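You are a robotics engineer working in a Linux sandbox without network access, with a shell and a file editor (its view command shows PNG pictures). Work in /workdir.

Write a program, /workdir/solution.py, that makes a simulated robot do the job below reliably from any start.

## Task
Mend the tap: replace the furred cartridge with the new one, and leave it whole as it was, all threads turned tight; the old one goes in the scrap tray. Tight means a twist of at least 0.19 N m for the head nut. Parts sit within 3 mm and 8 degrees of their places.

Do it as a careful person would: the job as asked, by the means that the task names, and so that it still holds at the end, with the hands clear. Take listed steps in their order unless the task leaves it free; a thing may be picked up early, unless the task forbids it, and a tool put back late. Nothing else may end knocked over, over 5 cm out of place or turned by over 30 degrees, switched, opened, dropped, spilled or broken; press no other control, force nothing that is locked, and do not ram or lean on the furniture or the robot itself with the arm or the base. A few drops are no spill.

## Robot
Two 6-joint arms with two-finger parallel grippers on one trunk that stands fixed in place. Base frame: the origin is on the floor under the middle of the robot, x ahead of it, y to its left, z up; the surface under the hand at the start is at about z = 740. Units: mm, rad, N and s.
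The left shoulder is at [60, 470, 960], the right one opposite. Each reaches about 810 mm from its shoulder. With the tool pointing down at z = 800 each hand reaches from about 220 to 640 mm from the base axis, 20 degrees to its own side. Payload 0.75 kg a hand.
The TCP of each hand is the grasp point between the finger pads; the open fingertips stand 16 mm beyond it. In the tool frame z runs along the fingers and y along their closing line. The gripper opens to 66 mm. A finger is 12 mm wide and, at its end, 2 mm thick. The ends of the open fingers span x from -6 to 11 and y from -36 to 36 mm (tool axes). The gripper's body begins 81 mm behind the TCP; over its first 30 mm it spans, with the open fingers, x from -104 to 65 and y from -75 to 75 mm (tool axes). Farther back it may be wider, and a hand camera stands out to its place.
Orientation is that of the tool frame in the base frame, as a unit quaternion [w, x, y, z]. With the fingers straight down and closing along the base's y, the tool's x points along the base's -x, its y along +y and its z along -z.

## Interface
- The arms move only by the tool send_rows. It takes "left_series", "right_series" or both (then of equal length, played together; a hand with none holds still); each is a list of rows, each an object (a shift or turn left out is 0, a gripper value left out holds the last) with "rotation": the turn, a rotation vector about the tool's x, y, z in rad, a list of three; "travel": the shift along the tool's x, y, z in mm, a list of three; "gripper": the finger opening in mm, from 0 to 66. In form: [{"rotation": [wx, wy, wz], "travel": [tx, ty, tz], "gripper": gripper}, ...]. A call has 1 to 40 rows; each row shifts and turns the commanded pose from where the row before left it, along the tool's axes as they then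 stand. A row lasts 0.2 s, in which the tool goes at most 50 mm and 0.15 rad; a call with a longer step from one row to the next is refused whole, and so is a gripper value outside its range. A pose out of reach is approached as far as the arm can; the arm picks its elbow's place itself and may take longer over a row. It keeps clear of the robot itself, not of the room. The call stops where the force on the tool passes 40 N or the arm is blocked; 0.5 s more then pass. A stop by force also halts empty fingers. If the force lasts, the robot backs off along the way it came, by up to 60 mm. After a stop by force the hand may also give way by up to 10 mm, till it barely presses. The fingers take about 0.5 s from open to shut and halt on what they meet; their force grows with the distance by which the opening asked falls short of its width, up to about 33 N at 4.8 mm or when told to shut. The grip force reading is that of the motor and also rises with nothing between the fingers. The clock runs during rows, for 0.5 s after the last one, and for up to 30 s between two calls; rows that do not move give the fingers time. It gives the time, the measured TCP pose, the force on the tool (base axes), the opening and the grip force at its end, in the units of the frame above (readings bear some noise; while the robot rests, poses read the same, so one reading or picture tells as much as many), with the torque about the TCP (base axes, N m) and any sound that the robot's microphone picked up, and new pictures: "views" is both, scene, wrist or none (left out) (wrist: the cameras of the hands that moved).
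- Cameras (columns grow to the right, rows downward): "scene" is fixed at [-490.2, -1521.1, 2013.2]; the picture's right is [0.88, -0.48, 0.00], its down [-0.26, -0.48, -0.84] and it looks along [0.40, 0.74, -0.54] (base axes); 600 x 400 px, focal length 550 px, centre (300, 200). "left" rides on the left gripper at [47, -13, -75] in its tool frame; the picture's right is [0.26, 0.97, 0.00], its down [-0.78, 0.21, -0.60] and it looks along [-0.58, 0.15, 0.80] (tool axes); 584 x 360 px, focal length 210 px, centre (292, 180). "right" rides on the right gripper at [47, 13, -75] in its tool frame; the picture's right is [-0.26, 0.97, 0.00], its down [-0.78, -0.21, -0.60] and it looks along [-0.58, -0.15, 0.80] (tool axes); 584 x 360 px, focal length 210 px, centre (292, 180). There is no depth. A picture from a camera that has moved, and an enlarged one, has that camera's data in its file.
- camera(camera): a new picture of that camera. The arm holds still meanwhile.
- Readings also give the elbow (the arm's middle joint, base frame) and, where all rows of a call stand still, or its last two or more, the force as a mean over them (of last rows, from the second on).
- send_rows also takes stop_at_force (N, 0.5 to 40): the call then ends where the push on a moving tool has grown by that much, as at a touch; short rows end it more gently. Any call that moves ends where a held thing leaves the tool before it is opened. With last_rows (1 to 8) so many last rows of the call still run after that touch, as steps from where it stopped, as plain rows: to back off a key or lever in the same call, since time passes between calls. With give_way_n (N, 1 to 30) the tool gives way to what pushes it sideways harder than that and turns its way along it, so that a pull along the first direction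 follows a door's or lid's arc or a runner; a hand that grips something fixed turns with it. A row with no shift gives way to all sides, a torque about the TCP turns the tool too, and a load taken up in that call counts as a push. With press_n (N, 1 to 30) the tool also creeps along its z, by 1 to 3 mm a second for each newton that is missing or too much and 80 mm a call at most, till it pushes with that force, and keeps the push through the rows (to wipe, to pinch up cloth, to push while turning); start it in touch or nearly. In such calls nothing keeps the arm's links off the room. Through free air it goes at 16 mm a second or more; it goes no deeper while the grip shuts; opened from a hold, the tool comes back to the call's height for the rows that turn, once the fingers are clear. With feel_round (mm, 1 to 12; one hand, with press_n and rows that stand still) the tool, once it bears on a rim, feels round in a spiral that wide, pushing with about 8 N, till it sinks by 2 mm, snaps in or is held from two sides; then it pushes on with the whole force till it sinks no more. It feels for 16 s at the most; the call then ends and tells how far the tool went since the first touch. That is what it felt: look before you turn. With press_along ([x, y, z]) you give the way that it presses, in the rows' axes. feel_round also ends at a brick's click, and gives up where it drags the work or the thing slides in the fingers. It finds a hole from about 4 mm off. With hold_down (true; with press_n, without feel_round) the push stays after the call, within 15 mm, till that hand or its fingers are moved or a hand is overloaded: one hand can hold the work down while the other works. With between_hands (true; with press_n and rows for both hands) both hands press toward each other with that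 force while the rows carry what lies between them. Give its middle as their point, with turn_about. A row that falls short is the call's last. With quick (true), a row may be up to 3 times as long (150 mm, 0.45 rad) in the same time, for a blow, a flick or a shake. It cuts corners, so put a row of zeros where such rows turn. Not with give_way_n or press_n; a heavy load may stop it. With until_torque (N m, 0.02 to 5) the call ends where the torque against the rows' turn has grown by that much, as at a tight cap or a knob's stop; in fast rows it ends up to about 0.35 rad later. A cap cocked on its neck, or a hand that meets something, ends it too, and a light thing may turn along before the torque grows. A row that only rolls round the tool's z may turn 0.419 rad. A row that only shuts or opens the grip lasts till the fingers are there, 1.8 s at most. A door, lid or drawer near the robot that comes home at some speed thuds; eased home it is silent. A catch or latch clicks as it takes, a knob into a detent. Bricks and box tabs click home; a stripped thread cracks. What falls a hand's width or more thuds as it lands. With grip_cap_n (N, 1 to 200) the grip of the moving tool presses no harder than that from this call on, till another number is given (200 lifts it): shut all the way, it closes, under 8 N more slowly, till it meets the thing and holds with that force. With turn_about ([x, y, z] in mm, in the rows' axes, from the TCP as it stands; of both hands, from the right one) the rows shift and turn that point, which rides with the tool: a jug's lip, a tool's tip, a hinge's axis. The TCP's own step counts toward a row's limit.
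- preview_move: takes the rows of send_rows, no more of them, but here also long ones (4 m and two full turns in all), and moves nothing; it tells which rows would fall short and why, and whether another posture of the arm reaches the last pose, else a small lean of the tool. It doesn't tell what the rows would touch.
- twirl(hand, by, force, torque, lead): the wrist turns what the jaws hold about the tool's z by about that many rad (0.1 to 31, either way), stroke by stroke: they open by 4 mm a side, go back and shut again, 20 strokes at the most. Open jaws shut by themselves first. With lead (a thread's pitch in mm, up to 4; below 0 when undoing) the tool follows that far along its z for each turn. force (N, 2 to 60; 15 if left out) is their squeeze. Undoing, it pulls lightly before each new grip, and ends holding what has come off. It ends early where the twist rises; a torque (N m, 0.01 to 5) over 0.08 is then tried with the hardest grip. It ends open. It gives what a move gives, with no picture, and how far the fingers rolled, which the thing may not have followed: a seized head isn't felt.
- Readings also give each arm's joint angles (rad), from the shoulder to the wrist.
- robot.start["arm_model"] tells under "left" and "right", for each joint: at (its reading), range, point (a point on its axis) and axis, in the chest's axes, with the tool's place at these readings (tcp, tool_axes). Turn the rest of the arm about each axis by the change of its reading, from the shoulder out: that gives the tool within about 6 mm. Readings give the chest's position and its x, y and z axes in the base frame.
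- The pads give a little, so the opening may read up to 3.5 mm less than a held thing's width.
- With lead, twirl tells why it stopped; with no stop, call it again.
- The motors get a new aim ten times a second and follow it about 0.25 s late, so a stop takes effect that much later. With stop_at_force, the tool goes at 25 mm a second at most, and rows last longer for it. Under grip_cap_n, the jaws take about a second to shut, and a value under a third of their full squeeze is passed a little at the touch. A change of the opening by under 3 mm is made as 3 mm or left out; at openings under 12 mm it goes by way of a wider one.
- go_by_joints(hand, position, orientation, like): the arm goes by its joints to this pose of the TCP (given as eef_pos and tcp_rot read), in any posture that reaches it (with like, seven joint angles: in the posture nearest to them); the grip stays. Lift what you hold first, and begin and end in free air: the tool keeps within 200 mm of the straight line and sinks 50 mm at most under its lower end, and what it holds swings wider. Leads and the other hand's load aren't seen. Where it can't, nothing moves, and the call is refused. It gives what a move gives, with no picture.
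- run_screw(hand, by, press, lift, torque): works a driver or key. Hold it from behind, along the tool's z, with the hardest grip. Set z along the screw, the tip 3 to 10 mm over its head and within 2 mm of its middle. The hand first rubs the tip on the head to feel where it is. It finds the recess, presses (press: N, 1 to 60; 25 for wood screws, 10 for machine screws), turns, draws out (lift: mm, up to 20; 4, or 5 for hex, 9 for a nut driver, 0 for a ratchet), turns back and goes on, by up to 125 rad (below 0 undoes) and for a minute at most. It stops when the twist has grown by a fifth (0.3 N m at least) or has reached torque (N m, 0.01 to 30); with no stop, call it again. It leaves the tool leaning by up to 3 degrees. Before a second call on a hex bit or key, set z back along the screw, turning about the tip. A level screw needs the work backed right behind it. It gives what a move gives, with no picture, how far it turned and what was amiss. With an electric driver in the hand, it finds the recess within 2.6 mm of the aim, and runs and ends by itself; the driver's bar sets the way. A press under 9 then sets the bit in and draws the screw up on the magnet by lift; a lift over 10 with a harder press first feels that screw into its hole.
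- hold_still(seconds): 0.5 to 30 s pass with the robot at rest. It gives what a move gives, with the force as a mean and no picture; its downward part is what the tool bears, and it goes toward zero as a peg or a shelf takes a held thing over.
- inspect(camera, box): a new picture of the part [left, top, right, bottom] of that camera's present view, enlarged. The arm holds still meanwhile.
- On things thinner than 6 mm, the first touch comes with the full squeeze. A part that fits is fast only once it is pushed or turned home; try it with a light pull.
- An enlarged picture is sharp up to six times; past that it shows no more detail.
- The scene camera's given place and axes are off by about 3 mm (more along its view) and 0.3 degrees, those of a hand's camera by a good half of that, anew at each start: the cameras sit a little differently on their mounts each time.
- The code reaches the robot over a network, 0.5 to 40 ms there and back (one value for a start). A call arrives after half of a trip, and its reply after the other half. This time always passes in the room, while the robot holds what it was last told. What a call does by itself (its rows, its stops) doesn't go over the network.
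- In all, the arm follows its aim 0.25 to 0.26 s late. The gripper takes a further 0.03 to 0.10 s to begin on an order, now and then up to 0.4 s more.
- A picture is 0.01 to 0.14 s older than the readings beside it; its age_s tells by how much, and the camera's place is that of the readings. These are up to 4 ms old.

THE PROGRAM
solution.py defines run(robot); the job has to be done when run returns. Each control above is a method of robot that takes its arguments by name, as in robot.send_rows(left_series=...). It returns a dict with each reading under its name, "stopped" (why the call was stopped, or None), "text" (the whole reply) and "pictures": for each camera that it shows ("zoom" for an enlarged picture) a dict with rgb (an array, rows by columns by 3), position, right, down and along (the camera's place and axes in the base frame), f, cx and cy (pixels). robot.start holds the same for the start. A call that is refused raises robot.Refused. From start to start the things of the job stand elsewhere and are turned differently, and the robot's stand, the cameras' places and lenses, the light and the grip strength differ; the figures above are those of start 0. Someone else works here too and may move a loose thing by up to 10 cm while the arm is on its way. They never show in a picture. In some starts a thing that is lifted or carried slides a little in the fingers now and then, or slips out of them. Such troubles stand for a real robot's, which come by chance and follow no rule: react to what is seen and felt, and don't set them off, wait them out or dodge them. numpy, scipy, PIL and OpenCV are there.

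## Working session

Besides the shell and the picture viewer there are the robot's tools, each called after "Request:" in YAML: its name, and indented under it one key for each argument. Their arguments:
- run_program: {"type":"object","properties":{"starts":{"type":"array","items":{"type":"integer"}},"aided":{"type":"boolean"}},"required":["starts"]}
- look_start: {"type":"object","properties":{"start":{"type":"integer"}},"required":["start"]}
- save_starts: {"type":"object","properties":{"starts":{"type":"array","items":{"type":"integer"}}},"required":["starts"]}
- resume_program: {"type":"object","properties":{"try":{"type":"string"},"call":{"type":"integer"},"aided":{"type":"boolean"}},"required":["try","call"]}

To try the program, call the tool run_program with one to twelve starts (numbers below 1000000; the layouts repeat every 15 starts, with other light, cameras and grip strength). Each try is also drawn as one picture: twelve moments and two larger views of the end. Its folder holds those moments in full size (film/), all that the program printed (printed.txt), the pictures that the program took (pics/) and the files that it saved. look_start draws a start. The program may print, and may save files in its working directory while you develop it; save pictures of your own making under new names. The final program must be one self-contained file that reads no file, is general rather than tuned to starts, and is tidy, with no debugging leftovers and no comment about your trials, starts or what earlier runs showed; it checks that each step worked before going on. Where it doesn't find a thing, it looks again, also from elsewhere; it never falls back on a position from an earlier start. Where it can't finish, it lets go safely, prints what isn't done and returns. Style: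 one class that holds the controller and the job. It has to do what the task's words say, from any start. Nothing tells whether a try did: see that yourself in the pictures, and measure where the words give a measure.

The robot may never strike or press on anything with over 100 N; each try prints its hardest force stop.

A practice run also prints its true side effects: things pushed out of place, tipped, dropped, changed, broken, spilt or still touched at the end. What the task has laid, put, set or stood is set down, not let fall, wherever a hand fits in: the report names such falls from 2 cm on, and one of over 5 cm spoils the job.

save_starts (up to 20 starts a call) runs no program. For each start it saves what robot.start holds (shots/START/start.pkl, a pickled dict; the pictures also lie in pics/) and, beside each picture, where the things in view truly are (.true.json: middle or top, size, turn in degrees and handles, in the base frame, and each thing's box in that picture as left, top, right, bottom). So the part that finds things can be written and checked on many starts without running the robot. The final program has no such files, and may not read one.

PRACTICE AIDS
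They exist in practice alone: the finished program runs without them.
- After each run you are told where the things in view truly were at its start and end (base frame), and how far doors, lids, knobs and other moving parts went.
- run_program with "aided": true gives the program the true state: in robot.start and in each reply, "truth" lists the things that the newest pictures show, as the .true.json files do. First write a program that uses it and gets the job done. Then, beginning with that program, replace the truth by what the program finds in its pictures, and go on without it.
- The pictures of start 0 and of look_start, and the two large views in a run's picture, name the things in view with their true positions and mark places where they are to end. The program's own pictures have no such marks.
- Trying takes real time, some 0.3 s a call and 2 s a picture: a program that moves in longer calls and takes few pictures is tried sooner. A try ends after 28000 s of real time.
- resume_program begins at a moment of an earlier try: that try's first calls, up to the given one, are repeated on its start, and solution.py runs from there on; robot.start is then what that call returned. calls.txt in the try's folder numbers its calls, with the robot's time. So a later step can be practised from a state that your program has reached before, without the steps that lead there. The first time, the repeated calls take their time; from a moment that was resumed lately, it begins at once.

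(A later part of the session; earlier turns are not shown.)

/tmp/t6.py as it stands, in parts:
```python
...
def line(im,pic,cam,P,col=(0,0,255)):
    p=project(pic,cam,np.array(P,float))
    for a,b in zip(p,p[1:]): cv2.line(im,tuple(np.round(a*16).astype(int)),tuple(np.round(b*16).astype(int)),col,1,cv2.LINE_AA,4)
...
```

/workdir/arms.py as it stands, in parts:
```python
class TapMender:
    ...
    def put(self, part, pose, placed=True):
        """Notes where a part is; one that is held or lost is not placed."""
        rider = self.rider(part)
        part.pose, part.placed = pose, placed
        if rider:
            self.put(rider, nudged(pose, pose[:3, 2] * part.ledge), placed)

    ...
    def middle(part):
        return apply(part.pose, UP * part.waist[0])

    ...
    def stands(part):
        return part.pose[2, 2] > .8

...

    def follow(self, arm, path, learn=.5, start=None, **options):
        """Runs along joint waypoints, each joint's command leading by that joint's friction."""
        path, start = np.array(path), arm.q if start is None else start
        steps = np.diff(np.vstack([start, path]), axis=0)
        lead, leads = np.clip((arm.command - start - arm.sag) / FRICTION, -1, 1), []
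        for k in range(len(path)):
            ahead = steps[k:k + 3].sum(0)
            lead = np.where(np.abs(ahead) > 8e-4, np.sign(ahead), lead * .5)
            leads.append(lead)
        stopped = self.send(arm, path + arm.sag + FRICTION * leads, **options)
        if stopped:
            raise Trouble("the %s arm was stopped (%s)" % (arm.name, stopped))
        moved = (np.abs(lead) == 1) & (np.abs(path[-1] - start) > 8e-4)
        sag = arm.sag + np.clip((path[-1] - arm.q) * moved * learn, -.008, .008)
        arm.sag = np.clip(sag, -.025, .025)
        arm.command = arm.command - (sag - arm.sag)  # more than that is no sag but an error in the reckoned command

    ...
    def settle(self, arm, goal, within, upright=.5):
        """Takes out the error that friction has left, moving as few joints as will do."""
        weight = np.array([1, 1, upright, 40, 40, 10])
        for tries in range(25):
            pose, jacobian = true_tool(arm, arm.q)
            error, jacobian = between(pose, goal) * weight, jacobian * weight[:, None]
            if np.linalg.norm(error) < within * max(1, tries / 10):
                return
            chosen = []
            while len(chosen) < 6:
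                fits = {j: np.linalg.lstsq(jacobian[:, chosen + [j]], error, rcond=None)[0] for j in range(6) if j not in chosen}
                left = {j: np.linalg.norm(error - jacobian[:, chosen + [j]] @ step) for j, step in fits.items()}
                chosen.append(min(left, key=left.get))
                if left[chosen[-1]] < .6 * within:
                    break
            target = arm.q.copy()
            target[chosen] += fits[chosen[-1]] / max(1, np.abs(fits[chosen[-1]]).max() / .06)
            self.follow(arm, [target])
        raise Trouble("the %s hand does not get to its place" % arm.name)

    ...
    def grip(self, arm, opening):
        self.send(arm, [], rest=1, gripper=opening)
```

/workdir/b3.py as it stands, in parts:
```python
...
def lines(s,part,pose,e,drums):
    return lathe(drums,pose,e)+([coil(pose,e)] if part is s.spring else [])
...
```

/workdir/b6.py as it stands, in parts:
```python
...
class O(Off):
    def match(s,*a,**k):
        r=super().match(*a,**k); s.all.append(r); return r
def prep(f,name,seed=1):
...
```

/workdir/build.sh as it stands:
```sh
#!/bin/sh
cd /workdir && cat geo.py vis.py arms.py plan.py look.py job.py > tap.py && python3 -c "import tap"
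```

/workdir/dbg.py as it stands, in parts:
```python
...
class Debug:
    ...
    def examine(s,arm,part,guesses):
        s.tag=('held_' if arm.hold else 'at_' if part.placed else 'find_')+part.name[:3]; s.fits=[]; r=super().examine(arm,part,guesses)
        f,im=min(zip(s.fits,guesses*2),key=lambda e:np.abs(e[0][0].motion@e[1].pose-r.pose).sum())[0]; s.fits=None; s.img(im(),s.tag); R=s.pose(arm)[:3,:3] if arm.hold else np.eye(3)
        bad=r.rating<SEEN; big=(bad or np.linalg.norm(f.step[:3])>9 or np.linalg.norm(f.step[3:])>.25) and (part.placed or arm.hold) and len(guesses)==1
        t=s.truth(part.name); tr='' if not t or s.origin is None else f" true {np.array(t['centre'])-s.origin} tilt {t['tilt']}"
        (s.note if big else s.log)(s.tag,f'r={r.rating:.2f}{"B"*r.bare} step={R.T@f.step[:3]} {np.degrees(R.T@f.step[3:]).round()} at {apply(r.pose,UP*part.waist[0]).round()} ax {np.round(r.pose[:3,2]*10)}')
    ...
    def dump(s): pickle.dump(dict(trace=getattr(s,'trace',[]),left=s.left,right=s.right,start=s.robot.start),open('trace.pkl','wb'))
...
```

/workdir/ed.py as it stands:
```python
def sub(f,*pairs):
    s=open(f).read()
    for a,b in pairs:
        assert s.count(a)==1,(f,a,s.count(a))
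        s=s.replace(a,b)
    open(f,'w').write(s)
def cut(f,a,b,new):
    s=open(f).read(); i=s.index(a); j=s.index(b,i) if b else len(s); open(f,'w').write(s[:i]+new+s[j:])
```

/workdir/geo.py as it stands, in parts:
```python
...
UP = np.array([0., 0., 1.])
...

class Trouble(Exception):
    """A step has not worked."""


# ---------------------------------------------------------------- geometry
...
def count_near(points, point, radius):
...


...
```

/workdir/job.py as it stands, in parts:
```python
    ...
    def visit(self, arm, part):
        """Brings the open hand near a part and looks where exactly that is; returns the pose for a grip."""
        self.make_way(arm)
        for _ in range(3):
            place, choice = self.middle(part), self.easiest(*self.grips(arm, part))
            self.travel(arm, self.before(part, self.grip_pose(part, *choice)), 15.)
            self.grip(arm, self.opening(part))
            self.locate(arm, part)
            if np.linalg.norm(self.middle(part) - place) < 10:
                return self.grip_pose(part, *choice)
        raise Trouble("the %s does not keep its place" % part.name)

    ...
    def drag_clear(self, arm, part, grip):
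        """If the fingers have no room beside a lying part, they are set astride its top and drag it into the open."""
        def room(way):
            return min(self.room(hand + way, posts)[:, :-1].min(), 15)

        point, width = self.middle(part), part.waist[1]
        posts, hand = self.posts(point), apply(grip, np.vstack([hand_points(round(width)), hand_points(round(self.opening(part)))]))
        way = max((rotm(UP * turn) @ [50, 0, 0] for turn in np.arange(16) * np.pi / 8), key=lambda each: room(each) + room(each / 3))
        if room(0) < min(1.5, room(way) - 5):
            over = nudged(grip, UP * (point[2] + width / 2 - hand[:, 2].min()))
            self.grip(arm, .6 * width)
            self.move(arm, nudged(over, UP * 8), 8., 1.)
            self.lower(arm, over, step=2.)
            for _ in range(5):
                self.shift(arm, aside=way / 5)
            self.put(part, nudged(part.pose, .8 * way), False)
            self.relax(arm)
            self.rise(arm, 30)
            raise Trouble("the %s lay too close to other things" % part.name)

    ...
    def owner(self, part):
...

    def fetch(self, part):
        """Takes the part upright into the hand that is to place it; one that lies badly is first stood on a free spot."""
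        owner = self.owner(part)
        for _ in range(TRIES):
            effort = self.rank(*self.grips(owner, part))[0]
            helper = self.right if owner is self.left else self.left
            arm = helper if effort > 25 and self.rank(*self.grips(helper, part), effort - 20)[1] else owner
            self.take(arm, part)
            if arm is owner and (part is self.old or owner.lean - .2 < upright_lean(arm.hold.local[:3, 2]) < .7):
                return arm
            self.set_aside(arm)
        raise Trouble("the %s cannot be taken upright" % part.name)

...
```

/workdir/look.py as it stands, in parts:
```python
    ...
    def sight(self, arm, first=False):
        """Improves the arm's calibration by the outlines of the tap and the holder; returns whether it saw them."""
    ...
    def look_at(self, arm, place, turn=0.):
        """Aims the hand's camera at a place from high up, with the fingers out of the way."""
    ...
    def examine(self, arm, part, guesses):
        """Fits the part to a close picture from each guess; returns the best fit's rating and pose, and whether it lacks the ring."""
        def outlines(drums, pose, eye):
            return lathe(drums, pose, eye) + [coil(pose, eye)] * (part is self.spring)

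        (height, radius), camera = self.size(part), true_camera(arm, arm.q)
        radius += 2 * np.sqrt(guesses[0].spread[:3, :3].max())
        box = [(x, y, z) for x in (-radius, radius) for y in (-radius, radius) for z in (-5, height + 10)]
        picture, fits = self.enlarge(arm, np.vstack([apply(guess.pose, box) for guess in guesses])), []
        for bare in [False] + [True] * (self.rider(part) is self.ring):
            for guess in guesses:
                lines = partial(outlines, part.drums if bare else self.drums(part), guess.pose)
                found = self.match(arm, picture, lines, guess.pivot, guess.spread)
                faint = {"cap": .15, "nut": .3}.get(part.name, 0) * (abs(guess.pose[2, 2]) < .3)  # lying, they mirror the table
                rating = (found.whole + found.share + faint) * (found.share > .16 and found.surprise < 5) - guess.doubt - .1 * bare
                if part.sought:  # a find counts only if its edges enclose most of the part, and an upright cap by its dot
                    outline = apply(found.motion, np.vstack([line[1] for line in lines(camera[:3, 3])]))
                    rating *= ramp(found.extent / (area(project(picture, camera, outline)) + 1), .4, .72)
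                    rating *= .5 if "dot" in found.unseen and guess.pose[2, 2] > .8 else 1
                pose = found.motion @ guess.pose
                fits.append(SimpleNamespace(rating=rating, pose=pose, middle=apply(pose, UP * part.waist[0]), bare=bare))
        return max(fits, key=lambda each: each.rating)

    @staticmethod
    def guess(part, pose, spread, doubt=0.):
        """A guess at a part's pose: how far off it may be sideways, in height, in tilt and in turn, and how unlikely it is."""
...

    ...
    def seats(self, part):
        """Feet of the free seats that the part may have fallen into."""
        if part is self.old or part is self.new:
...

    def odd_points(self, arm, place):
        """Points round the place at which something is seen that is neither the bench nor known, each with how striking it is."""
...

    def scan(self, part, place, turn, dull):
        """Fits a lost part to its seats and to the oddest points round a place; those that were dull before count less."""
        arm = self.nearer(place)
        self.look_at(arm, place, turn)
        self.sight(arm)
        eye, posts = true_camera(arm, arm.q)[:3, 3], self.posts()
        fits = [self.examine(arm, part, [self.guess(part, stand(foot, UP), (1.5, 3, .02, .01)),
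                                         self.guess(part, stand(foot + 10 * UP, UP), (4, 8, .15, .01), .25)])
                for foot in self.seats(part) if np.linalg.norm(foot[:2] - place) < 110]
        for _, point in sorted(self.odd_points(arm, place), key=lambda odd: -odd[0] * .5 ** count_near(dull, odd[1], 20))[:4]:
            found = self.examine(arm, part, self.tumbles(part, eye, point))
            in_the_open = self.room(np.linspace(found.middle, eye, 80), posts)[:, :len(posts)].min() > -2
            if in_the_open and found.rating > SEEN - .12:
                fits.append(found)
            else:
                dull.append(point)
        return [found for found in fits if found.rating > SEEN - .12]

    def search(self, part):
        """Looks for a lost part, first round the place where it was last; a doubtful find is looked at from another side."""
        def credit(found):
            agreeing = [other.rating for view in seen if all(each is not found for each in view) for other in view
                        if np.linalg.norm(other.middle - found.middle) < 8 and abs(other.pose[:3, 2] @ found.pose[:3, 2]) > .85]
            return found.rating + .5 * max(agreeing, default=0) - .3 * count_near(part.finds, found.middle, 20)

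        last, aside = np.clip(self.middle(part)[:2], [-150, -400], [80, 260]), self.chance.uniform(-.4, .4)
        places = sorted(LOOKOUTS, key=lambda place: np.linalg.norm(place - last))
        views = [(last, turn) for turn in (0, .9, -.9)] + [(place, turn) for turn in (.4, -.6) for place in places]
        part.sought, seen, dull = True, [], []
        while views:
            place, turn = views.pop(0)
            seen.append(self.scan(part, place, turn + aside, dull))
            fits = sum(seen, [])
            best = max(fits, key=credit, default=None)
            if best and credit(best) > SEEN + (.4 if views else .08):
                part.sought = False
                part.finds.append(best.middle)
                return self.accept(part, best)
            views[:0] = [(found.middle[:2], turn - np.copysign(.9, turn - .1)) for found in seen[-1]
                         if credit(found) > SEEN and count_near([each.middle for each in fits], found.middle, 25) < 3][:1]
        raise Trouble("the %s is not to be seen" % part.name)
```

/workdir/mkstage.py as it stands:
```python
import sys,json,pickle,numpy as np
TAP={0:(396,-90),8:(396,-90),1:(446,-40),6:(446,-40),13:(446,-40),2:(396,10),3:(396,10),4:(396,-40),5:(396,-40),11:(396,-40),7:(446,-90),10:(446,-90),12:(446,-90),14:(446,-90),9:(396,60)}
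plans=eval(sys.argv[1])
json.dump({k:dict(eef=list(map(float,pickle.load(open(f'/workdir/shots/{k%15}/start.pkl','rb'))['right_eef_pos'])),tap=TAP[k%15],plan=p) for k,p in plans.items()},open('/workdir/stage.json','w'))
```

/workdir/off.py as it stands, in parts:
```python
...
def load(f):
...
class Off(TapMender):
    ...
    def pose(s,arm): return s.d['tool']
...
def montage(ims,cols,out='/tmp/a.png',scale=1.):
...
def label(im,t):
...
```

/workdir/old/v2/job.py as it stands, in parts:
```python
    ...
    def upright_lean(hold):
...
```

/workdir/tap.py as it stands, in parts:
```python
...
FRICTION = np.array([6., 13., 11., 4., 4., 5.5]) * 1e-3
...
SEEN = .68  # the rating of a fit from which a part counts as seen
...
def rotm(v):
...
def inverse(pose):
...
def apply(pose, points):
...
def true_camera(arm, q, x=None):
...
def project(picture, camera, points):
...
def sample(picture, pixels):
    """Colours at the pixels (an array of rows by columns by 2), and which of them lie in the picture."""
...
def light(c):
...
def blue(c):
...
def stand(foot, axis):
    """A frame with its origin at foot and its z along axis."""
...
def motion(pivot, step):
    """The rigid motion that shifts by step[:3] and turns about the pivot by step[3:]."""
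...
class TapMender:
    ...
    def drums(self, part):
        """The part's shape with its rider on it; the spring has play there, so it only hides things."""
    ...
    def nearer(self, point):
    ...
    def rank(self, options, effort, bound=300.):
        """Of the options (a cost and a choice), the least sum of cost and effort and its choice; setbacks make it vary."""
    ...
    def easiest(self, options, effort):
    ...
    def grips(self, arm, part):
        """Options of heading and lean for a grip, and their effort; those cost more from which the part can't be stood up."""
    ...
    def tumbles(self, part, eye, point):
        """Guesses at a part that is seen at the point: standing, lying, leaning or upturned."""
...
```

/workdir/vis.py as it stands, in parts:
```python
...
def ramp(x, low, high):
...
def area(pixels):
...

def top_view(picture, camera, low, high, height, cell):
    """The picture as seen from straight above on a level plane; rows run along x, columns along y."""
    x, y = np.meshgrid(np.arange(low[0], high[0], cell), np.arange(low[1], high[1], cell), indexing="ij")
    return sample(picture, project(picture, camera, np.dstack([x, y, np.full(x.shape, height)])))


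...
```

Request:
run_program:
  starts: [5,6,8,10]
  aided: true

```text
start 5: the program ran to its end; ended at 840 s after 610 calls; force stops 0; side effects: none; picture: runs/034_start5/film.png
truly, at the start (base frame, mm): new cartridge middle [446.0, -175.0, 789.0], turned -90.0 degrees; head nut middle [396.0, -40.0, 871.0], turned -90.0 degrees; push cap middle [396.0, -40.0, 904.0], turned -90.0 degrees; scrap top [377.0, 161.0, 744.0], turned -114.0 degrees; scrap tray middle [377.0, 161.0, 755.0], turned -114.0 degrees; leaflet middle [651.0, -150.0, 873.0], turned -108.0 degrees; blue connector middle [398.0, -424.0, 748.0], turned -90.0 degrees; blue tube middle [270.0, -460.0, 743.0]
truly, at the end (base frame, mm): return spring middle [395.0, -41.0, 896.0], turned -47.0 degrees; head nut middle [396.0, -40.0, 872.0], turned -41.0 degrees; push cap middle [396.0, -40.0, 904.0], turned -50.0 degrees; furred cartridge middle [376.0, 162.0, 761.0], turned 116.0 degrees; scrap top [377.0, 161.0, 744.0], turned -114.0 degrees; blue tube middle [270.0, -460.0, 743.0]; blue connector middle [398.0, -424.0, 748.0], turned -90.0 degrees; scrap tray middle [377.0, 161.0, 755.0], turned -114.0 degrees; blue connector middle [398.0, -496.0, 748.0], turned -90.0 degrees; pink connector middle [398.0, -554.0, 748.0], turned -90.0 degrees
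#133 STAGED drop nut from [ -0.  -1. 200.]
#135 staged | take_off>fetch>take>rise>move
#145 FOUND nut [ -1.  -2. 142.] [ 0.  0. 10.] (array([  0.,   0., 139.]), 0)
#258 STAGED drop old from [ -3.  26. 147.]
#260 staged | scrap>bring>travel>move
#290 FOUND old [-57. 106.  16.] [-5.  8.  1.] (array([-57., 106.,  17.]), 84)
#312 old cartridge lay too close to other things | scrap>fetch>take>drag_clear
#334 FOUND old [-77.  91.  15.] [-4.  9.  1.] (array([-77.,  92.,  16.]), 84)
The tap is mended.
calls 610

start 6: the program ran to its end; ended at 742 s after 623 calls; force stops 0; side effects: none; picture: runs/034_start6/film.png
truly, at the start (base frame, mm): new cartridge middle [496.0, -175.0, 789.0], turned -90.0 degrees; head nut middle [446.0, -40.0, 871.0], turned -90.0 degrees; push cap middle [446.0, -40.0, 904.0], turned -90.0 degrees; scrap top [481.0, 167.0, 744.0], turned -98.0 degrees; scrap tray middle [481.0, 167.0, 755.0], turned -98.0 degrees; leaflet middle [705.0, -52.0, 873.0], turned -89.0 degrees
truly, at the end (base frame, mm): return spring middle [446.0, -41.0, 896.0], turned -80.0 degrees; head nut middle [446.0, -40.0, 871.0], turned -82.0 degrees; push cap middle [446.0, -40.0, 904.0], turned -94.0 degrees; furred cartridge middle [479.0, 164.0, 789.0], turned -99.0 degrees; scrap top [481.0, 167.0, 744.0], turned -98.0 degrees; blue tube middle [320.0, -460.0, 743.0]; blue connector middle [448.0, -424.0, 748.0], turned -90.0 degrees; blue connector middle [448.0, -496.0, 748.0], turned -90.0 degrees; scrap tray middle [481.0, 167.0, 755.0], turned -98.0 degrees; pink connector middle [448.0, -554.0, 748.0], turned -90.0 degrees
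#56 right arm cannot reach that far | take_off>fetch>travel>move
#235 STAGED drop rin from [ -1.  -2. 199.]
#237 staged | take_off>fetch>take>rise>move
#248 FOUND rin [  0.  -1. 137.] [-0. -0. 10.] (array([  1.,   0., 137.]), 0)
The tap is mended.
calls 623

start 8: the program ran to its end; ended at 877 s after 517 calls; force stops 0; side effects: none; picture: runs/034_start8/film.png
truly, at the start (base frame, mm): new cartridge middle [446.0, -225.0, 789.0], turned -90.0 degrees; head nut middle [396.0, -90.0, 871.0], turned -90.0 degrees; push cap middle [396.0, -90.0, 904.0], turned -90.0 degrees; scrap top [399.0, 80.0, 744.0], turned -96.0 degrees; scrap tray middle [399.0, 80.0, 755.0], turned -96.0 degrees; leaflet middle [600.0, -177.0, 873.0], turned -88.0 degrees
truly, at the end (base frame, mm): new cartridge middle [396.0, -89.0, 871.0], turned -75.0 degrees; thrust ring middle [396.0, -89.0, 877.0], turned -78.0 degrees; return spring middle [187.0, -291.0, 749.0], turned 75.0 degrees; head nut middle [234.0, -318.0, 761.0], turned -57.0 degrees; push cap middle [331.0, -336.0, 758.0], turned -116.0 degrees; furred cartridge middle [402.0, 77.0, 789.0], turned -123.0 degrees; scrap top [399.0, 80.0, 744.0], turned -96.0 degrees; blue tube middle [270.0, -510.0, 743.0]; blue connector middle [398.0, -474.0, 748.0], turned -90.0 degrees; blue connector middle [398.0, -546.0, 748.0], turned -90.0 degrees; scrap tray middle [399.0, 80.0, 755.0], turned -96.0 degrees; leaflet middle [600.0, -177.0, 873.0], turned -88.0 degrees; pink connector middle [398.0, -604.0, 748.0], turned -90.0 degrees
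#137 STAGED drop nut from [-26. -32. 203.]
#139 staged | take_off>set_aside>set_down>bring>travel
#223 FOUND nut [  93. -378.   22.] [6. 8. 0.] (array([-162., -228.,   21.]), 90)
#317 FOUND spr [-176. -233.    8.] [ 4. -9.  0.] (array([-209., -201.,    9.]), 90)
#426 STAGED drop new from [  52. -132.  127.]
#428 staged | put_on>seat>bring>travel>move
#442 FOUND new [  50. -135.   52.] [ 0.  0. 10.] (array([  50., -135.,   49.]), 0)
#483 arm finds no way to get there | put_on>fetch>take>visit>easiest
#488 arm finds no way to get there | put_on>fetch>take>visit>easiest
#492 arm finds no way to get there | put_on>fetch>take>visit>easiest
#496 arm finds no way to get there | put_on>fetch>take>visit>easiest
#500 arm finds no way to get there | put_on>fetch>take>visit>easiest
#504 arm finds no way to get there | put_on>fetch>take>visit>easiest
#508 arm finds no way to get there | put_on>fetch>take>visit>easiest
#512 arm finds no way to get there | put_on>fetch>take>visit>easiest
Not done: fit the nut; tighten the nut; fit the spring; check the spring; fit the cap.
calls 517

start 10: the program ran to its end; ended at 3978 s after 1572 calls; force stops 0; side effects: tp spring on the floor; picture: runs/034_start10/film.png
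truly, at the start (base frame, mm): new cartridge middle [496.0, -225.0, 789.0], turned -90.0 degrees; head nut middle [446.0, -90.0, 871.0], turned -90.0 degrees; push cap middle [446.0, -90.0, 904.0], turned -90.0 degrees; scrap top [410.0, 117.0, 744.0], turned -112.0 degrees; scrap tray middle [410.0, 117.0, 755.0], turned -112.0 degrees; blue connector middle [448.0, -474.0, 748.0], turned -90.0 degrees; leaflet middle [690.0, -123.0, 873.0], turned -101.0 degrees; blue tube middle [320.0, -510.0, 743.0]; blue connector middle [448.0, -546.0, 748.0], turned -90.0 degrees
truly, at the end (base frame, mm): new cartridge middle [446.0, -89.0, 871.0], turned -3.0 degrees; thrust ring middle [446.0, -89.0, 876.0], turned -107.0 degrees; head nut middle [203.0, -311.0, 761.0], turned -27.0 degrees; push cap middle [389.0, -296.0, 759.0], turned 141.0 degrees; furred cartridge middle [413.0, 115.0, 789.0], turned -123.0 degrees; scrap top [410.0, 117.0, 744.0], turned -112.0 degrees; blue tube middle [320.0, -510.0, 743.0]; blue connector middle [448.0, -474.0, 748.0], turned -90.0 degrees; scrap tray middle [410.0, 117.0, 755.0], turned -112.0 degrees; blue connector middle [448.0, -546.0, 748.0], turned -90.0 degrees
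w from [ -0.   1. 153.]
#293 staged | put_on>seat>bring>travel>move
#381 FOUND new [  20. -256.   17.] [  1. -10.   1.] (array([  21., -256.,   17.]), 84)
#440 at_new r=0.68B step=[-0.5  4.2  0.7] [-6. -2. -1.] at [-150. -230.   16.] ax [ 3. -9.  1.]
#440 new cartridge is not where it was | put_on>fetch>set_aside>set_down>visit
#508 FOUND new [-148. -236.   17.] [ 3. -9.  1.] (array([-148., -236.,   17.]), 84)
#529 new cartridge lay too close to other things | put_on>fetch>take>drag_clear
#597 FOUND new [-149. -233.   17.] [ 3. -9.  1.] (array([-149., -233.,   17.]), 84)
#601 at_new r=0.68B step=[-0.7  1.6  0.4] [-1. -0. -0.] at [-151. -227.   17.] ax [ 3. -9.  1.]
#601 new cartridge is not where it was | put_on>fetch>take>visit>locate
#779 FOUND new [ -3.  -3. 126.] [ 0. -0. 10.] (array([-149., -233.,   17.]), 84)
#787 FOUND rin [ -0. -77.  12.] [-0. -3. 10.] (array([  2., -75.,   8.]), 164)
#797 fingers have not caught the new cartridge | put_on>fetch>take>close_on
#818 FOUND new [  1.  -5. 127.] [ 0. -0. 10.] (array([-149., -233.,   17.]), 84)
#828 fingers have not caught the new cartridge | put_on>fetch>take>close_on
#1037 FOUND new [-148. -233.   16.] [ 3. -9.  1.] (array([-149., -233.,   17.]), 84)
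#1079 right hand does not get to its place | put_on>fetch>take>move>settle
#1112 held_new r=0.00 step=[-0.8 -0.7  2.1] [-1. -1.  0.] at [-130.  -79.   70.] ax [-0.  0. 10.]
#1113 held_new r=0.00 step=[-0.8 -0.7  2.2] [-1. -1.  0.] at [-129.  -79.   70.] ax [-0.  0. 10.]
#1275 STAGED drop nut from [-107. -126.  202.]
#1277 staged | put_on>seat>bring>travel>move
#1330 FOUND nut [ 179. -355.   22.] [  0. -10.   1.] (array([-243., -221.,   21.]), 90)
#1508 spring is not to be seen | search
#1517 at_nut r=0.00 step=[-5.   4.2  0.1] [-13.  -0.   0.] at [ 174. -347.   22.] ax [  0. -10.   3.]
#1517 nut is not where it was | put_on>fetch>take>visit>locate
#1547 FOUND nut [ 100. -375.   22.] [ 1. 10.  1.] (array([-243., -221.,   21.]), 90)
#1547 arm finds no way to get there | put_on>fetch>take>visit>easiest
#1551 arm finds no way to get there | put_on>fetch>take>visit>easiest
#1555 arm finds no way to get there | put_on>fetch>take>visit>easiest
#1559 arm finds no way to get there | put_on>fetch>take>visit>easiest
#1563 arm finds no way to get there | put_on>fetch>take>visit>easiest
#1567 arm finds no way to get there | put_on>fetch>take>visit>easiest
Not done: fit the nut; tighten the nut; find the spring; fit the spring; check the spring; fit the cap.
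calls 1572
```

```bash
cd /workdir && grep -E "find_|====" runs/034_start8/log.txt | awk '{n=substr($1,2)+0} n>139 && n<230' | sed -E 's/step=.*\] at/at/' | cut -c1-80 | awk '{ if ($3 ~ /r=0.[0-4]/) z++; else print } END {print z, "dull"}'; ls runs/034_start8/dbg | awk -F_ '$1>139 && $1<230' | tr '\n' ' '
```

```text
#143 ==== search nut t=231
#150 find_nut r=0.74 at [ 15. -45.  29.] ax [-0. 10.  1.]
#157 find_nut r=0.78 at [ 29. -42.  21.] ax [-10.  -0.  -1.]
#163 find_nut r=0.70 at [117.  91.  22.] ax [  0. -10.  -0.]
#165 find_nut r=0.67 at [ 18. -42.  29.] ax [-10.  -0.  -0.]
#187 find_nut r=0.89 at [-165. -230.   23.] ax [ 8.  6. -0.]
#189 find_nut r=0.86 at [ 11. -37.  29.] ax [-0. 10. -0.]
#190 find_nut r=0.90 at [ 66. -42.  21.] ax [ 1. 10. -1.]
#212 find_nut r=0.95 at [  91. -381.   22.] ax [6. 8. 0.]
#215 find_nut r=0.69 at [ 19. -50.  22.] ax [ -0. -10.   0.]
#220 find_nut r=0.79 at [  90. -381.   21.] ax [ 7.  7. -0.]
#223 ==== search spring t=410
30 dull
0146_sight.jpg 0147_find_nut.jpg 0148_pic.jpg 0149_find_nut.jpg 0150_find_nut.jpg 0151_find_nut.jpg 0154_sight.jpg 0155_find_nut.jpg 0156_pic.jpg 0157_find_nut.jpg 0160_sight.jpg 0161_find_nut.jpg 0162_pic.jpg 0163_find_nut.jpg 0164_find_nut.jpg 0165_find_nut.jpg 0169_sight.jpg 0170_pic.jpg 0171_find_nut.jpg 0172_find_nut.jpg 0173_find_nut.jpg 0174_find_nut.jpg 0178_sight.jpg 0179_find_nut.jpg 0180_pic.jpg 0181_find_nut.jpg 0184_sight.jpg 0185_find_nut.jpg 0186_pic.jpg 0187_find_nut.jpg 0188_find_nut.jpg 0189_find_nut.jpg 0190_find_nut.jpg 0193_sight.jpg 0194_pic.jpg 0195_find_nut.jpg 0196_find_nut.jpg 0197_find_nut.jpg 0198_find_nut.jpg 0201_sight.jpg 0202_find_nut.jpg 0203_pic.jpg 0204_find_nut.jpg 0205_find_nut.jpg 0206_find_nut.jpg 0207_find_nut.jpg 0210_sight.jpg 0211_pic.jpg 0212_find_nut.jpg 0213_find_nut.jpg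 0214_find_nut.jpg 0215_find_nut.jpg 0218_sight.jpg 0219_pic.jpg 0220_find_nut.jpg 0221_find_nut.jpg 0222_find_nut.jpg 0223_find_nut.jpg 0226_sight.jpg 0227_pic.jpg 0228_find_spr.jpg 0229_find_spr.jpg 
```

```bash
cd /workdir/runs/034_start8/dbg && python3 ../../../mont.py /tmp/a.png 3 0.66 0150* 0157* 0163* 0187* 0189* 0190* 0212* 0220* 0186*
```

```text
(no output)
```

View /tmp/a.png

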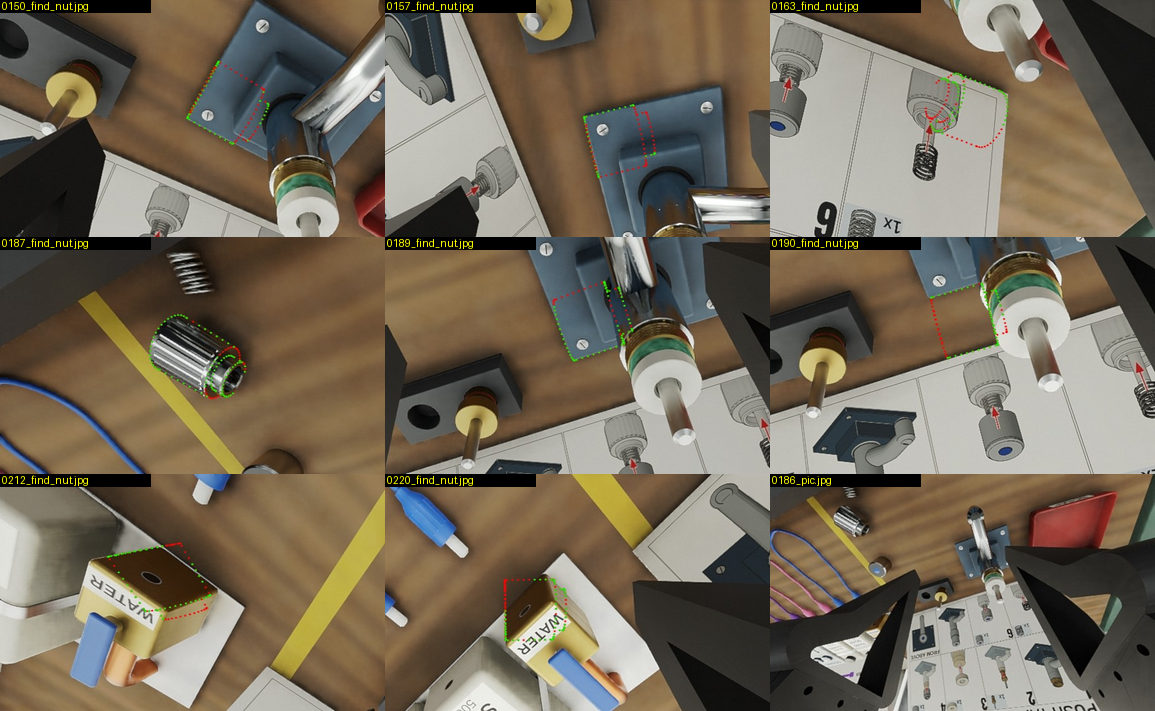

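```bash
cd /workdir && cat > b8.py <<'E'
from b6 import *
def job(a):
    f,name=a; s,p,eye,pt,T,there=prep(f,name)
    G=[g for g in s.tumbles(p,eye,pt) if abs(g.pose[2,2])<.3]; r=s.examine(s.arm,p,G)
    k=int(np.argmin([np.abs(x.motion@g.pose-r.pose).sum() for g,x in zip(G,s.all)])); x=s.all[k]
    true=name in T and np.linalg.norm(r.middle-T[name][0])<12
    return dict(f=f,name=name,pose=r.pose,rating=r.rating,whole=x.whole,share=x.share,true=true,tilt=true and T[name][1])
if __name__=='__main__':
    J=[]
    for log in sorted(glob.glob('runs/0[23]*_start*/log.txt')):
        if int(log[5:8])<27: continue
        for l in open(log):
            m=re.match(r'#(\d+) (?:!! )?(find|at)_(cap|nut) r=([\d.]+).* ax \[ *(-?\d+)\. +(-?\d+)\. +(-?\d+)\.',l)
            if m and float(m[4])>.55 and abs(int(m[7]))<3:
                f=log[:-7]+f'shots/{int(m[1]):04d}_{m[2]}_{m[3]}.pkl'
                if glob.glob(f): J.append((f,m[3]))
    J+=[(f,'nut') for f in glob.glob('runs/027_start*/shots/*cand_nut*')]
    print(len(J)); pickle.dump(Pool(2).map(job,J,1),open('/tmp/b8.pkl','wb'))
E
time OMP_NUM_THREADS=1 python3 b8.py
cat > b9.py <<'E'
from off import *
R=pickle.load(open('/tmp/b8.pkl','rb')); ims=[]
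def patch(pic,cam,pose,radius,low,high):
    eye=apply(inverse(pose),cam[:3,3]); a,z=np.meshgrid(np.arctan2(eye[1],eye[0])+np.linspace(-1,1,41),np.linspace(low+5,high-5,12))
    return sample(pic,project(pic,cam,apply(pose,np.dstack([radius*np.cos(a),radius*np.sin(a),z]))))[0]
rows=[]
for r in R:
    d=load(r['f']); c=patch(d['pic'],d['cam'],r['pose'],21.5 if r['name']=='nut' else 19.5,0,35.5); L=np.log(light(c)+8)
    acr=np.abs(np.diff(L,axis=1)).mean(); alo=np.abs(np.diff(L,axis=0)).mean()/2.3; prof=L.mean(0)
    rows.append((r['name'],bool(r['true']),r['f'][5:8]+'_'+r['f'].split('/')[1][9:],r['f'].split('/')[-1][:6],r['rating'],np.abs(np.diff(prof)).sum(),prof.std(),(L-prof).std(),blue(c).mean(),c))
pickle.dump(rows,open('/tmp/b9.pkl','wb'))
for n in('cap','nut'):
    for t in(True,False):
        S=[x for x in rows if x[0]==n and x[1]==t and x[4]>.5]
        print(n,t,len(S),'rating',np.percentile([x[4] for x in S],[0,10,50,90,100]).round(2).tolist())
        for k,nm in((5,'tv'),(6,'std'),(7,'res')): print('    ',nm,np.percentile([x[k] for x in S],[0,10,50,90,100]).round(2).tolist())
        S=sorted(S,key=lambda x:-x[4])[:24]
        ims+=[label(cv2.resize(x[-1][:,:,::-1].astype(np.uint8),(96,72)),f'{x[4]:.2f} {x[5]:.1f}') for x in S]+[np.zeros((72,96,3),np.uint8)]*(24-len(S))
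montage(ims,12)
E
python3 b9.py
```

```text
86
cap True 14 rating [0.81, 0.85, 1.05, 1.33, 1.37]
     tv [1.99, 2.58, 3.83, 4.83, 5.11]
     std [0.3, 0.38, 0.51, 0.62, 0.62]
     res [0.04, 0.07, 0.09, 0.3, 0.4]
cap False 20 rating [0.53, 0.57, 0.7, 0.89, 0.95]
     tv [0.17, 0.42, 0.78, 1.94, 2.04]
     std [0.02, 0.08, 0.12, 0.31, 0.41]
     res [0.12, 0.15, 0.19, 0.28, 0.33]
nut True 8 rating [0.75, 0.76, 0.98, 1.12, 1.18]
     tv [1.48, 1.49, 9.42, 12.14, 12.9]
     std [0.15, 0.16, 0.4, 0.5, 0.51]
     res [0.08, 0.09, 0.14, 0.47, 0.53]
nut False 31 rating [0.62, 0.66, 0.79, 0.9, 0.95]
     tv [0.17, 0.36, 1.05, 2.85, 3.93]
     std [0.03, 0.04, 0.12, 0.42, 0.72]
     res [0.01, 0.03, 0.18, 0.48, 0.6]
real	1m3.330s
user	2m0.702s
sys	0m3.943s
```

View /tmp/a.png

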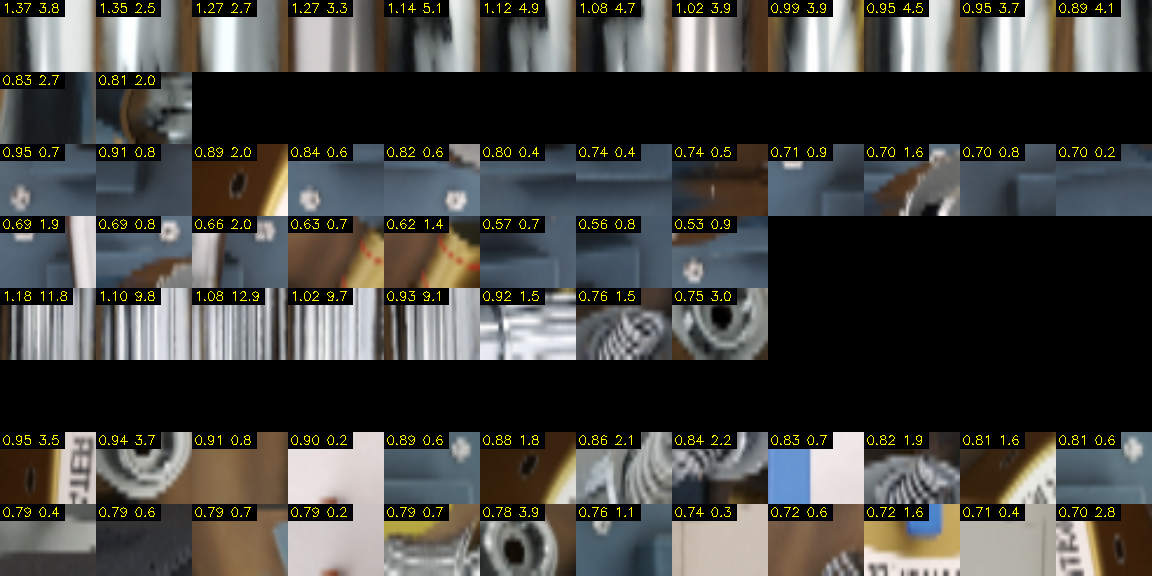

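```bash
cd /workdir && python3 - <<'E'
from ed import *
sub('vis.py',("def top_view(",'''def streaks(picture, camera, pose, drum):
    """How much the light varies round a drum's side in streaks along its axis, as it does on shiny metal."""
    eye, (bottom, top, radius) = apply(inverse(pose), camera[:3, 3]), drum[:3]
    angle, z = np.meshgrid(np.arctan2(eye[1], eye[0]) + np.linspace(-1, 1, 41), np.linspace(bottom + 5, top - 5, 12))
    colours = sample(picture, project(picture, camera, apply(pose, np.dstack([radius * np.cos(angle), radius * np.sin(angle), z]))))[0]
    return np.abs(np.diff(np.log(light(colours) + 8).mean(0))).sum()


def top_view('''))
cut('look.py','                faint = {"cap"','    @staticmethod\n    def guess(','''                pose, rating = found.motion @ guess.pose, found.whole + found.share
                if part.name in STREAKS and abs(guess.pose[2, 2]) < .3:  # lying, their edges mirror the table
                    low, high, gain = STREAKS[part.name]
                    rating += gain * ramp(streaks(picture, camera, pose, part.drums[0]), low, high) - .15
                rating = rating * (found.share > .16 and found.surprise < 5) - guess.doubt
                if part.sought:  # a find counts only if its edges enclose most of the part, and an upright cap by its dot
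                    outline = apply(found.motion, np.vstack([line[1] for line in lines(camera[:3, 3])]))
                    rating *= ramp(found.extent / (area(project(picture, camera, outline)) + 1), .4, .72)
                    rating *= .5 if "dot" in found.unseen and guess.pose[2, 2] > .8 else 1
                fits.append(SimpleNamespace(rating=rating, pose=pose, middle=apply(pose, UP * part.waist[0]), bare=bare))
        return max(fits, key=lambda each: each.rating - .1 * each.bare)

''')
sub('geo.py',("\n\n\nclass Trouble",'''
STREAKS = {"cap": (1.2, 2.8, .4), "nut": (3., 7., .6)}  # from which to which strength they count, and how much


class Trouble'''))
sub('look.py',("- .3 * count_near(part.finds, found.middle, 20)","- min(.3 * count_near(part.finds, found.middle, 20), .45)"))
E
./build.sh; grep -E "find_new" runs/034_start10/log.txt | sed -E 's/step=.*\] at/at/' | cut -c1-70 | awk '$3 ~ /r=(0.[6-9]|1)/' | awk '{printf "%s %s %s%s%s%s | ", $1,$3,$5,$6,$7,$8} END {print ""}'; cd runs/034_start10/dbg; python3 ../../../mont.py /tmp/a.png 3 0.66 0440* 0601* $(ls 081[0-8]*find_new* | head -2) 1112* 1517*
```

```text
#325 r=0.76B [-2.-2.119.] | #370 r=1.01B [20.-251.17.] | #379 r=1.00B [19.-251.16.] | #452 r=0.90B [-151.-233.16.]ax | #508 r=0.98B [-149.-232.16.]ax | #540 r=0.67B [-150.-228.16.]ax | #556 r=0.91B [-150.-229.16.]ax | #564 r=0.67B [-150.-228.15.]ax | #583 r=0.77B [-152.-230.16.]ax | #597 r=0.97B [-150.-229.16.]ax | #613 r=0.89B [-151.-230.17.]ax | #628 r=0.85B [-151.-230.16.]ax | #636 r=0.90B [-152.-229.16.]ax | #644 r=0.67B [-152.-228.15.]ax | #655 r=0.73B [-151.-230.16.]ax | #660 r=0.98B [-150.-228.16.]ax | #680 r=0.68B [-2.-2.118.] | #727 r=0.94B [-150.-229.17.]ax | #737 r=0.88B [-151.-230.16.]ax | #744 r=0.86B [-150.-229.15.]ax | #768 r=0.79B [-150.-228.16.]ax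 | #775 r=0.85B [-3.-3.121.] | #806 r=0.96 [-3.-3.121.] | #814 r=0.96 [0.-5.122.] | #837 r=0.82 [-3.-1.120.] | #859 r=0.71 [-3.-2.119.] | #888 r=0.82 [-152.-230.16.]ax | #904 r=1.06 [-151.-229.16.]ax | #909 r=1.07 [-150.-229.16.]ax | #939 r=0.77 [-150.-229.16.]ax | #956 r=0.85 [-150.-228.17.]ax | #984 r=1.02 [-150.-229.16.]ax | #1000 r=0.95 [-150.-229.15.]ax | #1026 r=1.03 [-150.-228.17.]ax | 
```

View /tmp/a.png

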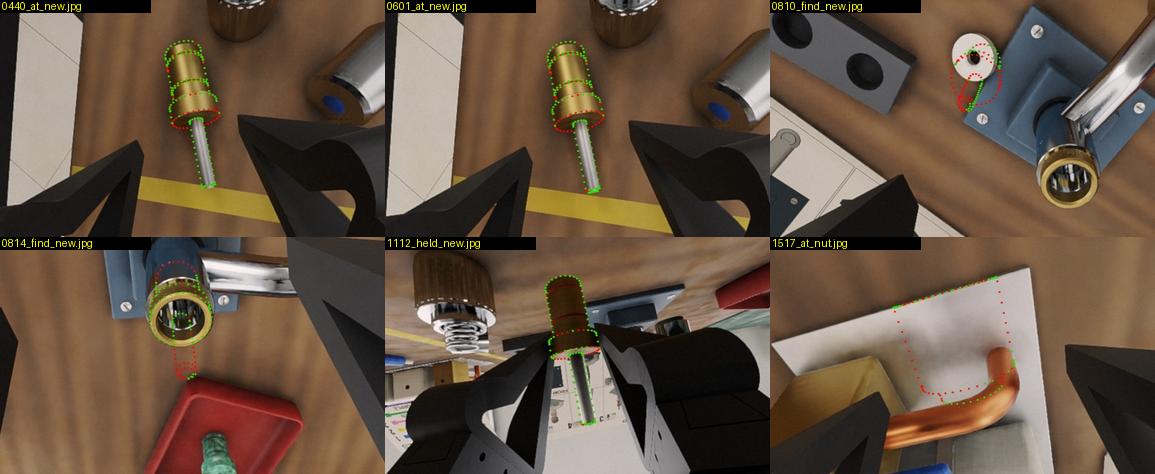

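```bash
cd /workdir && python3 tr.py 034_start10 513 529 60 | cut -c1-130; python3 tr.py 034_start10 1050 1079 60 | cut -c1-130 | awk 'NR<8 || NR>24'; python3 tr.py 034_start6 52 57 60 | cut -c1-130
```

```text
513 r 1 [-139 -263   62] [-1.23 -0.6 ] q [0.02 0.31 2.34 0.81 0.89 0.57] dc 0.02 Fz 2.2 g 17.3 
514 r 5 [-149 -236   58] [-1.24 -0.6 ] q [0.12 0.31 2.37 0.89 0.85 0.59] dc 0.01 Fz 0.9 g 17.3 
515 r 1 [-149 -236   56] [-1.23 -0.6 ] q [0.12 0.31 2.37 0.89 0.84 0.58] dc 0.02 Fz 3.2 g 17.3 
516 r 1 [-149 -236   54] [-1.22 -0.6 ] q [0.12 0.32 2.37 0.9  0.83 0.56] dc 0.02 Fz 3.3 g 17.3 
517 r 1 [-149 -236   52] [-1.22 -0.6 ] q [0.12 0.33 2.37 0.9  0.83 0.55] dc 0.02 Fz 2.4 g 17.3 
518 r 1 [-150 -236   50] [-1.22 -0.6 ] q [0.12 0.34 2.37 0.9  0.83 0.55] dc 0.02 Fz 3.0 g 17.3 
519 r 1 [-149 -236   49] [-1.22 -0.6 ] q [0.12 0.34 2.37 0.91 0.83 0.54] dc 0.02 Fz 4.3 g 17.3 
520 r 1 [-149 -236   46] [-1.23 -0.6 ] q [0.12 0.35 2.37 0.91 0.82 0.54] dc 0.02 Fz 3.4 g 17.3 
521 r 1 [-148 -236   45] [-1.23 -0.6 ] q [0.12 0.35 2.36 0.92 0.82 0.54] dc 0.02 Fz 5.1 g 17.7 
522 r 1 [-148 -235   44] [-1.23 -0.61] q [0.12 0.36 2.36 0.93 0.82 0.53] dc 0.02 Fz 10.5 g 18.4 
523 r 1 [-145 -243   44] [-1.23 -0.61] q [0.09 0.36 2.36 0.9  0.83 0.52] dc 0.02 Fz 8.5 g 18.4 
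524 r 1 [-141 -254   42] [-1.23 -0.6 ] q [0.06 0.37 2.35 0.88 0.83 0.52] dc 0.02 Fz 3.4 g 17.3 
525 r 1 [-138 -261   43] [-1.23 -0.6 ] q [0.03 0.37 2.34 0.85 0.84 0.51] dc 0.02 Fz -0.2 g 17.3 stopped in row 1 (right hand): the
526 r 1 [-137 -269   43] [-1.23 -0.6 ] q [0.01 0.37 2.33 0.83 0.85 0.51] dc 0.01 Fz 2.9 g 17.3 
527 r 1 [-133 -278   44] [-1.23 -0.6 ] q [-0.02  0.38  2.32  0.8   0.87  0.51] dc 0.01 Fz 2.6 g 17.3 
528 r 1 [-132 -279   43] [-1.23 -0.59] q [-0.02  0.38  2.32  0.8   0.87  0.51] dc 0.01 Fz 0.2 g 17.3 
529 r 7 [-129 -281   73] [-1.22 -0.58] q [-0.03  0.28  2.31  0.73  0.94  0.6 ] dc 0.01 Fz -5.3 g 17.3 
1050 r 1 [-146 -232   20] [-1.22 -0.6 ] q [0.14 0.45 2.35 1.   0.76 0.44] dc 0.01 Fz 3.1 g 52.0 
1051 r 1 [-146 -232   18] [-1.22 -0.6 ] q [0.14 0.46 2.35 1.01 0.76 0.43] dc 0.01 Fz 3.0 g 52.0 
1052 r 1 [-146 -232   17] [-1.23 -0.6 ] q [0.13 0.46 2.35 1.02 0.75 0.42] dc 0.01 Fz 10.3 g 52.0 
1053 r 1 [-147 -232   17] [-1.23 -0.6 ] q [0.13 0.46 2.35 1.01 0.76 0.42] dc 0.01 Fz -3.1 g 52.0 
1054 r 2 [-154 -234   20] [-1.22 -0.6 ] q [0.13 0.44 2.37 0.99 0.77 0.44] dc 0.01 Fz -6.2 g 52.0 
1055 r 1 [-148 -233   19] [-1.22 -0.6 ] q [0.13 0.45 2.35 0.99 0.77 0.44] dc 0.01 Fz 3.3 g 52.0 
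1056 r 1 [-148 -233   19] [-1.22 -0.6 ] q [0.13 0.46 2.35 0.99 0.77 0.44] dc 0.01 Fz -2.4 g 52.0 
1074 r 1 [-147 -232   20] [-1.23 -0.6 ] q [0.14 0.45 2.35 0.99 0.76 0.45] dc 0.01 Fz -0.8 g 52.0 
1075 r 1 [-152 -233   19] [-1.24 -0.6 ] q [0.14 0.45 2.36 0.99 0.76 0.46] dc 0.00 Fz -2.7 g 52.0 
1076 r 1 [-145 -232   21] [-1.23 -0.6 ] q [0.14 0.45 2.34 0.98 0.77 0.46] dc 0.01 Fz -0.9 g 52.0 
1077 r 1 [-153 -233   19] [-1.22 -0.6 ] q [0.14 0.45 2.36 0.99 0.77 0.45] dc 0.01 Fz -3.9 g 52.0 
1078 r 1 [-146 -232   21] [-1.21 -0.6 ] q [0.14 0.45 2.34 0.98 0.77 0.45] dc 0.01 Fz -0.8 g 52.0 
1079 r 1 [-152 -234   19] [-1.22 -0.6 ] q [0.13 0.45 2.36 0.98 0.77 0.45] dc 0.00 Fz -3.3 g 52.0 
52 r 1 [  0  -1 170] [0.83 0.19] q [ 0.83  0.76  0.92 -0.02  1.33 -0.03] dc 0.02 Fz -2.1 g 59.2 
53 r 1 [  0   0 170] [0.83 0.19] q [ 0.83  0.76  0.92 -0.02  1.33 -0.03] dc 0.02 Fz 1.1 g 37.2 
54 r 13 [ -1  -1 231] [0.83 0.18] q [ 0.83  0.76  0.71 -0.02  1.54 -0.03] dc 0.01 Fz -4.8 g 37.2 heard: pop
55 r 12 [-173 -174  231] [0.86 0.01] q [ 0.86 -0.02  1.91 -0.02  1.3  -0.03] dc 0.01 Fz 0.4 g 37.2 
56 r 1 [-172 -172  229] [0.86 0.  ] q [ 0.87 -0.01  1.9  -0.02  1.3  -0.03] dc 0.01 Fz -1.8 g 37.2 
57 l 1 [-186  362  302] [-0.49  0.01] q [ 0.61 -0.38  2.02  0.08  1.49  0.1 ] dc 0.01 Fz 0.4 g 66.0 
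```

```bash
cd /workdir && python3 - <<'E'
from ed import *
cut('look.py','    def scan(self','    def search(self','''    def scan(self, part, place, turn, hints, dull):
        """Fits a lost part to its seats, to the hints and to the oddest points round a place, of which the dull ones count less."""
        arm = self.nearer(place)
        self.look_at(arm, place, turn)
        self.sight(arm)
        eye, posts, fits = true_camera(arm, arm.q)[:3, 3], self.posts(), []
        for foot in self.seats(part):
            if np.linalg.norm(foot[:2] - place) < 110:
                found = self.examine(arm, part, [self.guess(part, stand(foot, UP), (1.5, 3, .02, .01)),
                                                 self.guess(part, stand(foot + 10 * UP, UP), (4, 8, .15, .01), .25)])
                fits += [found] * bool(found.pose[2, 3] > foot[2] - (9 if part is self.nut else 3.5))
        odd = sorted(self.odd_points(arm, place), key=lambda each: -each[0] * .5 ** count_near(dull, each[1], 20))
        for point in (hints + [point for _, point in odd if not count_near(hints, point, 25)])[:4]:
            found = self.examine(arm, part, self.tumbles(part, eye, point))
            in_the_open = self.room(np.linspace(found.middle, eye, 80), posts)[:, :len(posts)].min() > -2
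            if in_the_open and found.rating > SEEN - .12:
                fits.append(found)
            else:
                dull.append(point)
        return [found for found in fits if found.rating > SEEN - .12]

''')
sub('look.py',("""        views = [(last, turn) for turn in (0, .9, -.9)] + [(place, turn) for turn in (.4, -.6) for place in places]
""","""        views = [(last, turn, []) for turn in (0, .9, -.9)] + [(place, turn, []) for turn in (.4, -.6) for place in places]
"""),
("""            place, turn = views.pop(0)
            seen.append(self.scan(part, place, turn + aside, dull))
""","""            place, turn, hints = views.pop(0)
            seen.append(self.scan(part, place, turn + aside, hints, dull))
"""),
("(found.middle[:2], turn - np.copysign(.9, turn - .1)) for found in seen[-1]","(found.middle[:2], turn - np.copysign(.9, turn - .1), [found.middle]) for found in seen[-1]"),
("(found.share > .16 and found.surprise < 5)","(found.share > (.16 if part.placed or part.sought else .08) and found.surprise < 5)"))
sub('job.py',("""            place, choice = self.middle(part), self.easiest(*self.grips(arm, part))
""","""            place, choice = self.middle(part), self.rank(*self.grips(arm, part))[1]
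            if choice is None:
                self.put(part, part.pose, not part.finds)  # what the search has found may be something else
                raise Trouble("the %s hand finds no way to the %s" % (arm.name, part.name))
"""),
("(part is self.old or owner.lean - .2 < upright_lean(arm.hold.local[:3, 2]) < .7):","(part is self.old or self.stands(part) and arm.lean - .2 < upright_lean(arm.hold.local[:3, 2]) < .7):"),
("""            return min(self.room(hand + way, posts)[:, :-1].min(), 15)
""","""            return min(self.room(hand[hand[:, 2] < point[2] + 25] + way, posts)[:, :-1].min(), 15)
"""),
("""        way = max((rotm(UP * turn) @ [50, 0, 0] for turn in np.arange(16) * np.pi / 8), key=lambda each: room(each) + room(each / 3))
""","""        ways = [rotm(UP * turn) @ grip[:3, 1] * length for turn in (0, .4, -.4, .8, -.8) for length in (50, -50)]
        way = max(ways, key=lambda each: room(each) + room(each / 3))
"""))
sub('arms.py',("def follow(self, arm, path, learn=.5, start=None, **options):","def follow(self, arm, path, learn=.5, start=None, friction=FRICTION, **options):"),
("arm.sag) / FRICTION, -1, 1)","arm.sag) / friction, -1, 1)"),
("path + arm.sag + FRICTION * leads","path + arm.sag + friction * leads"),
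("""        weight = np.array([1, 1, upright, 40, 40, 10])
""","""        weight, friction = np.array([1, 1, upright, 40, 40, 10]), FRICTION
"""),
("""            target = arm.q.copy()
            target[chosen] += fits[chosen[-1]] / max(1, np.abs(fits[chosen[-1]]).max() / .06)
            self.follow(arm, [target])
""","""            way = np.zeros(6)
            way[chosen] = fits[chosen[-1]] / max(1, np.abs(fits[chosen[-1]]).max() / .06)
            target = arm.q + way
            self.follow(arm, [target], friction=friction)
            overshoot = np.maximum((arm.q - target) * np.sign(way) - .002, 0)  # a joint that bears little load has less friction
            friction = np.maximum(friction - .5 * overshoot * (tries > 0), .15 * FRICTION)
"""))
E
./build.sh; python3 mkstage.py "{8:{'nut1':115},10:{'new1':290},6:{'cap1':[-130,-150,60,-1.15],'flip':'cap'},2:{'nut1':[-120,-200,60,-1.15],'flip':'nut'}}"
```

```text
(no output)
```

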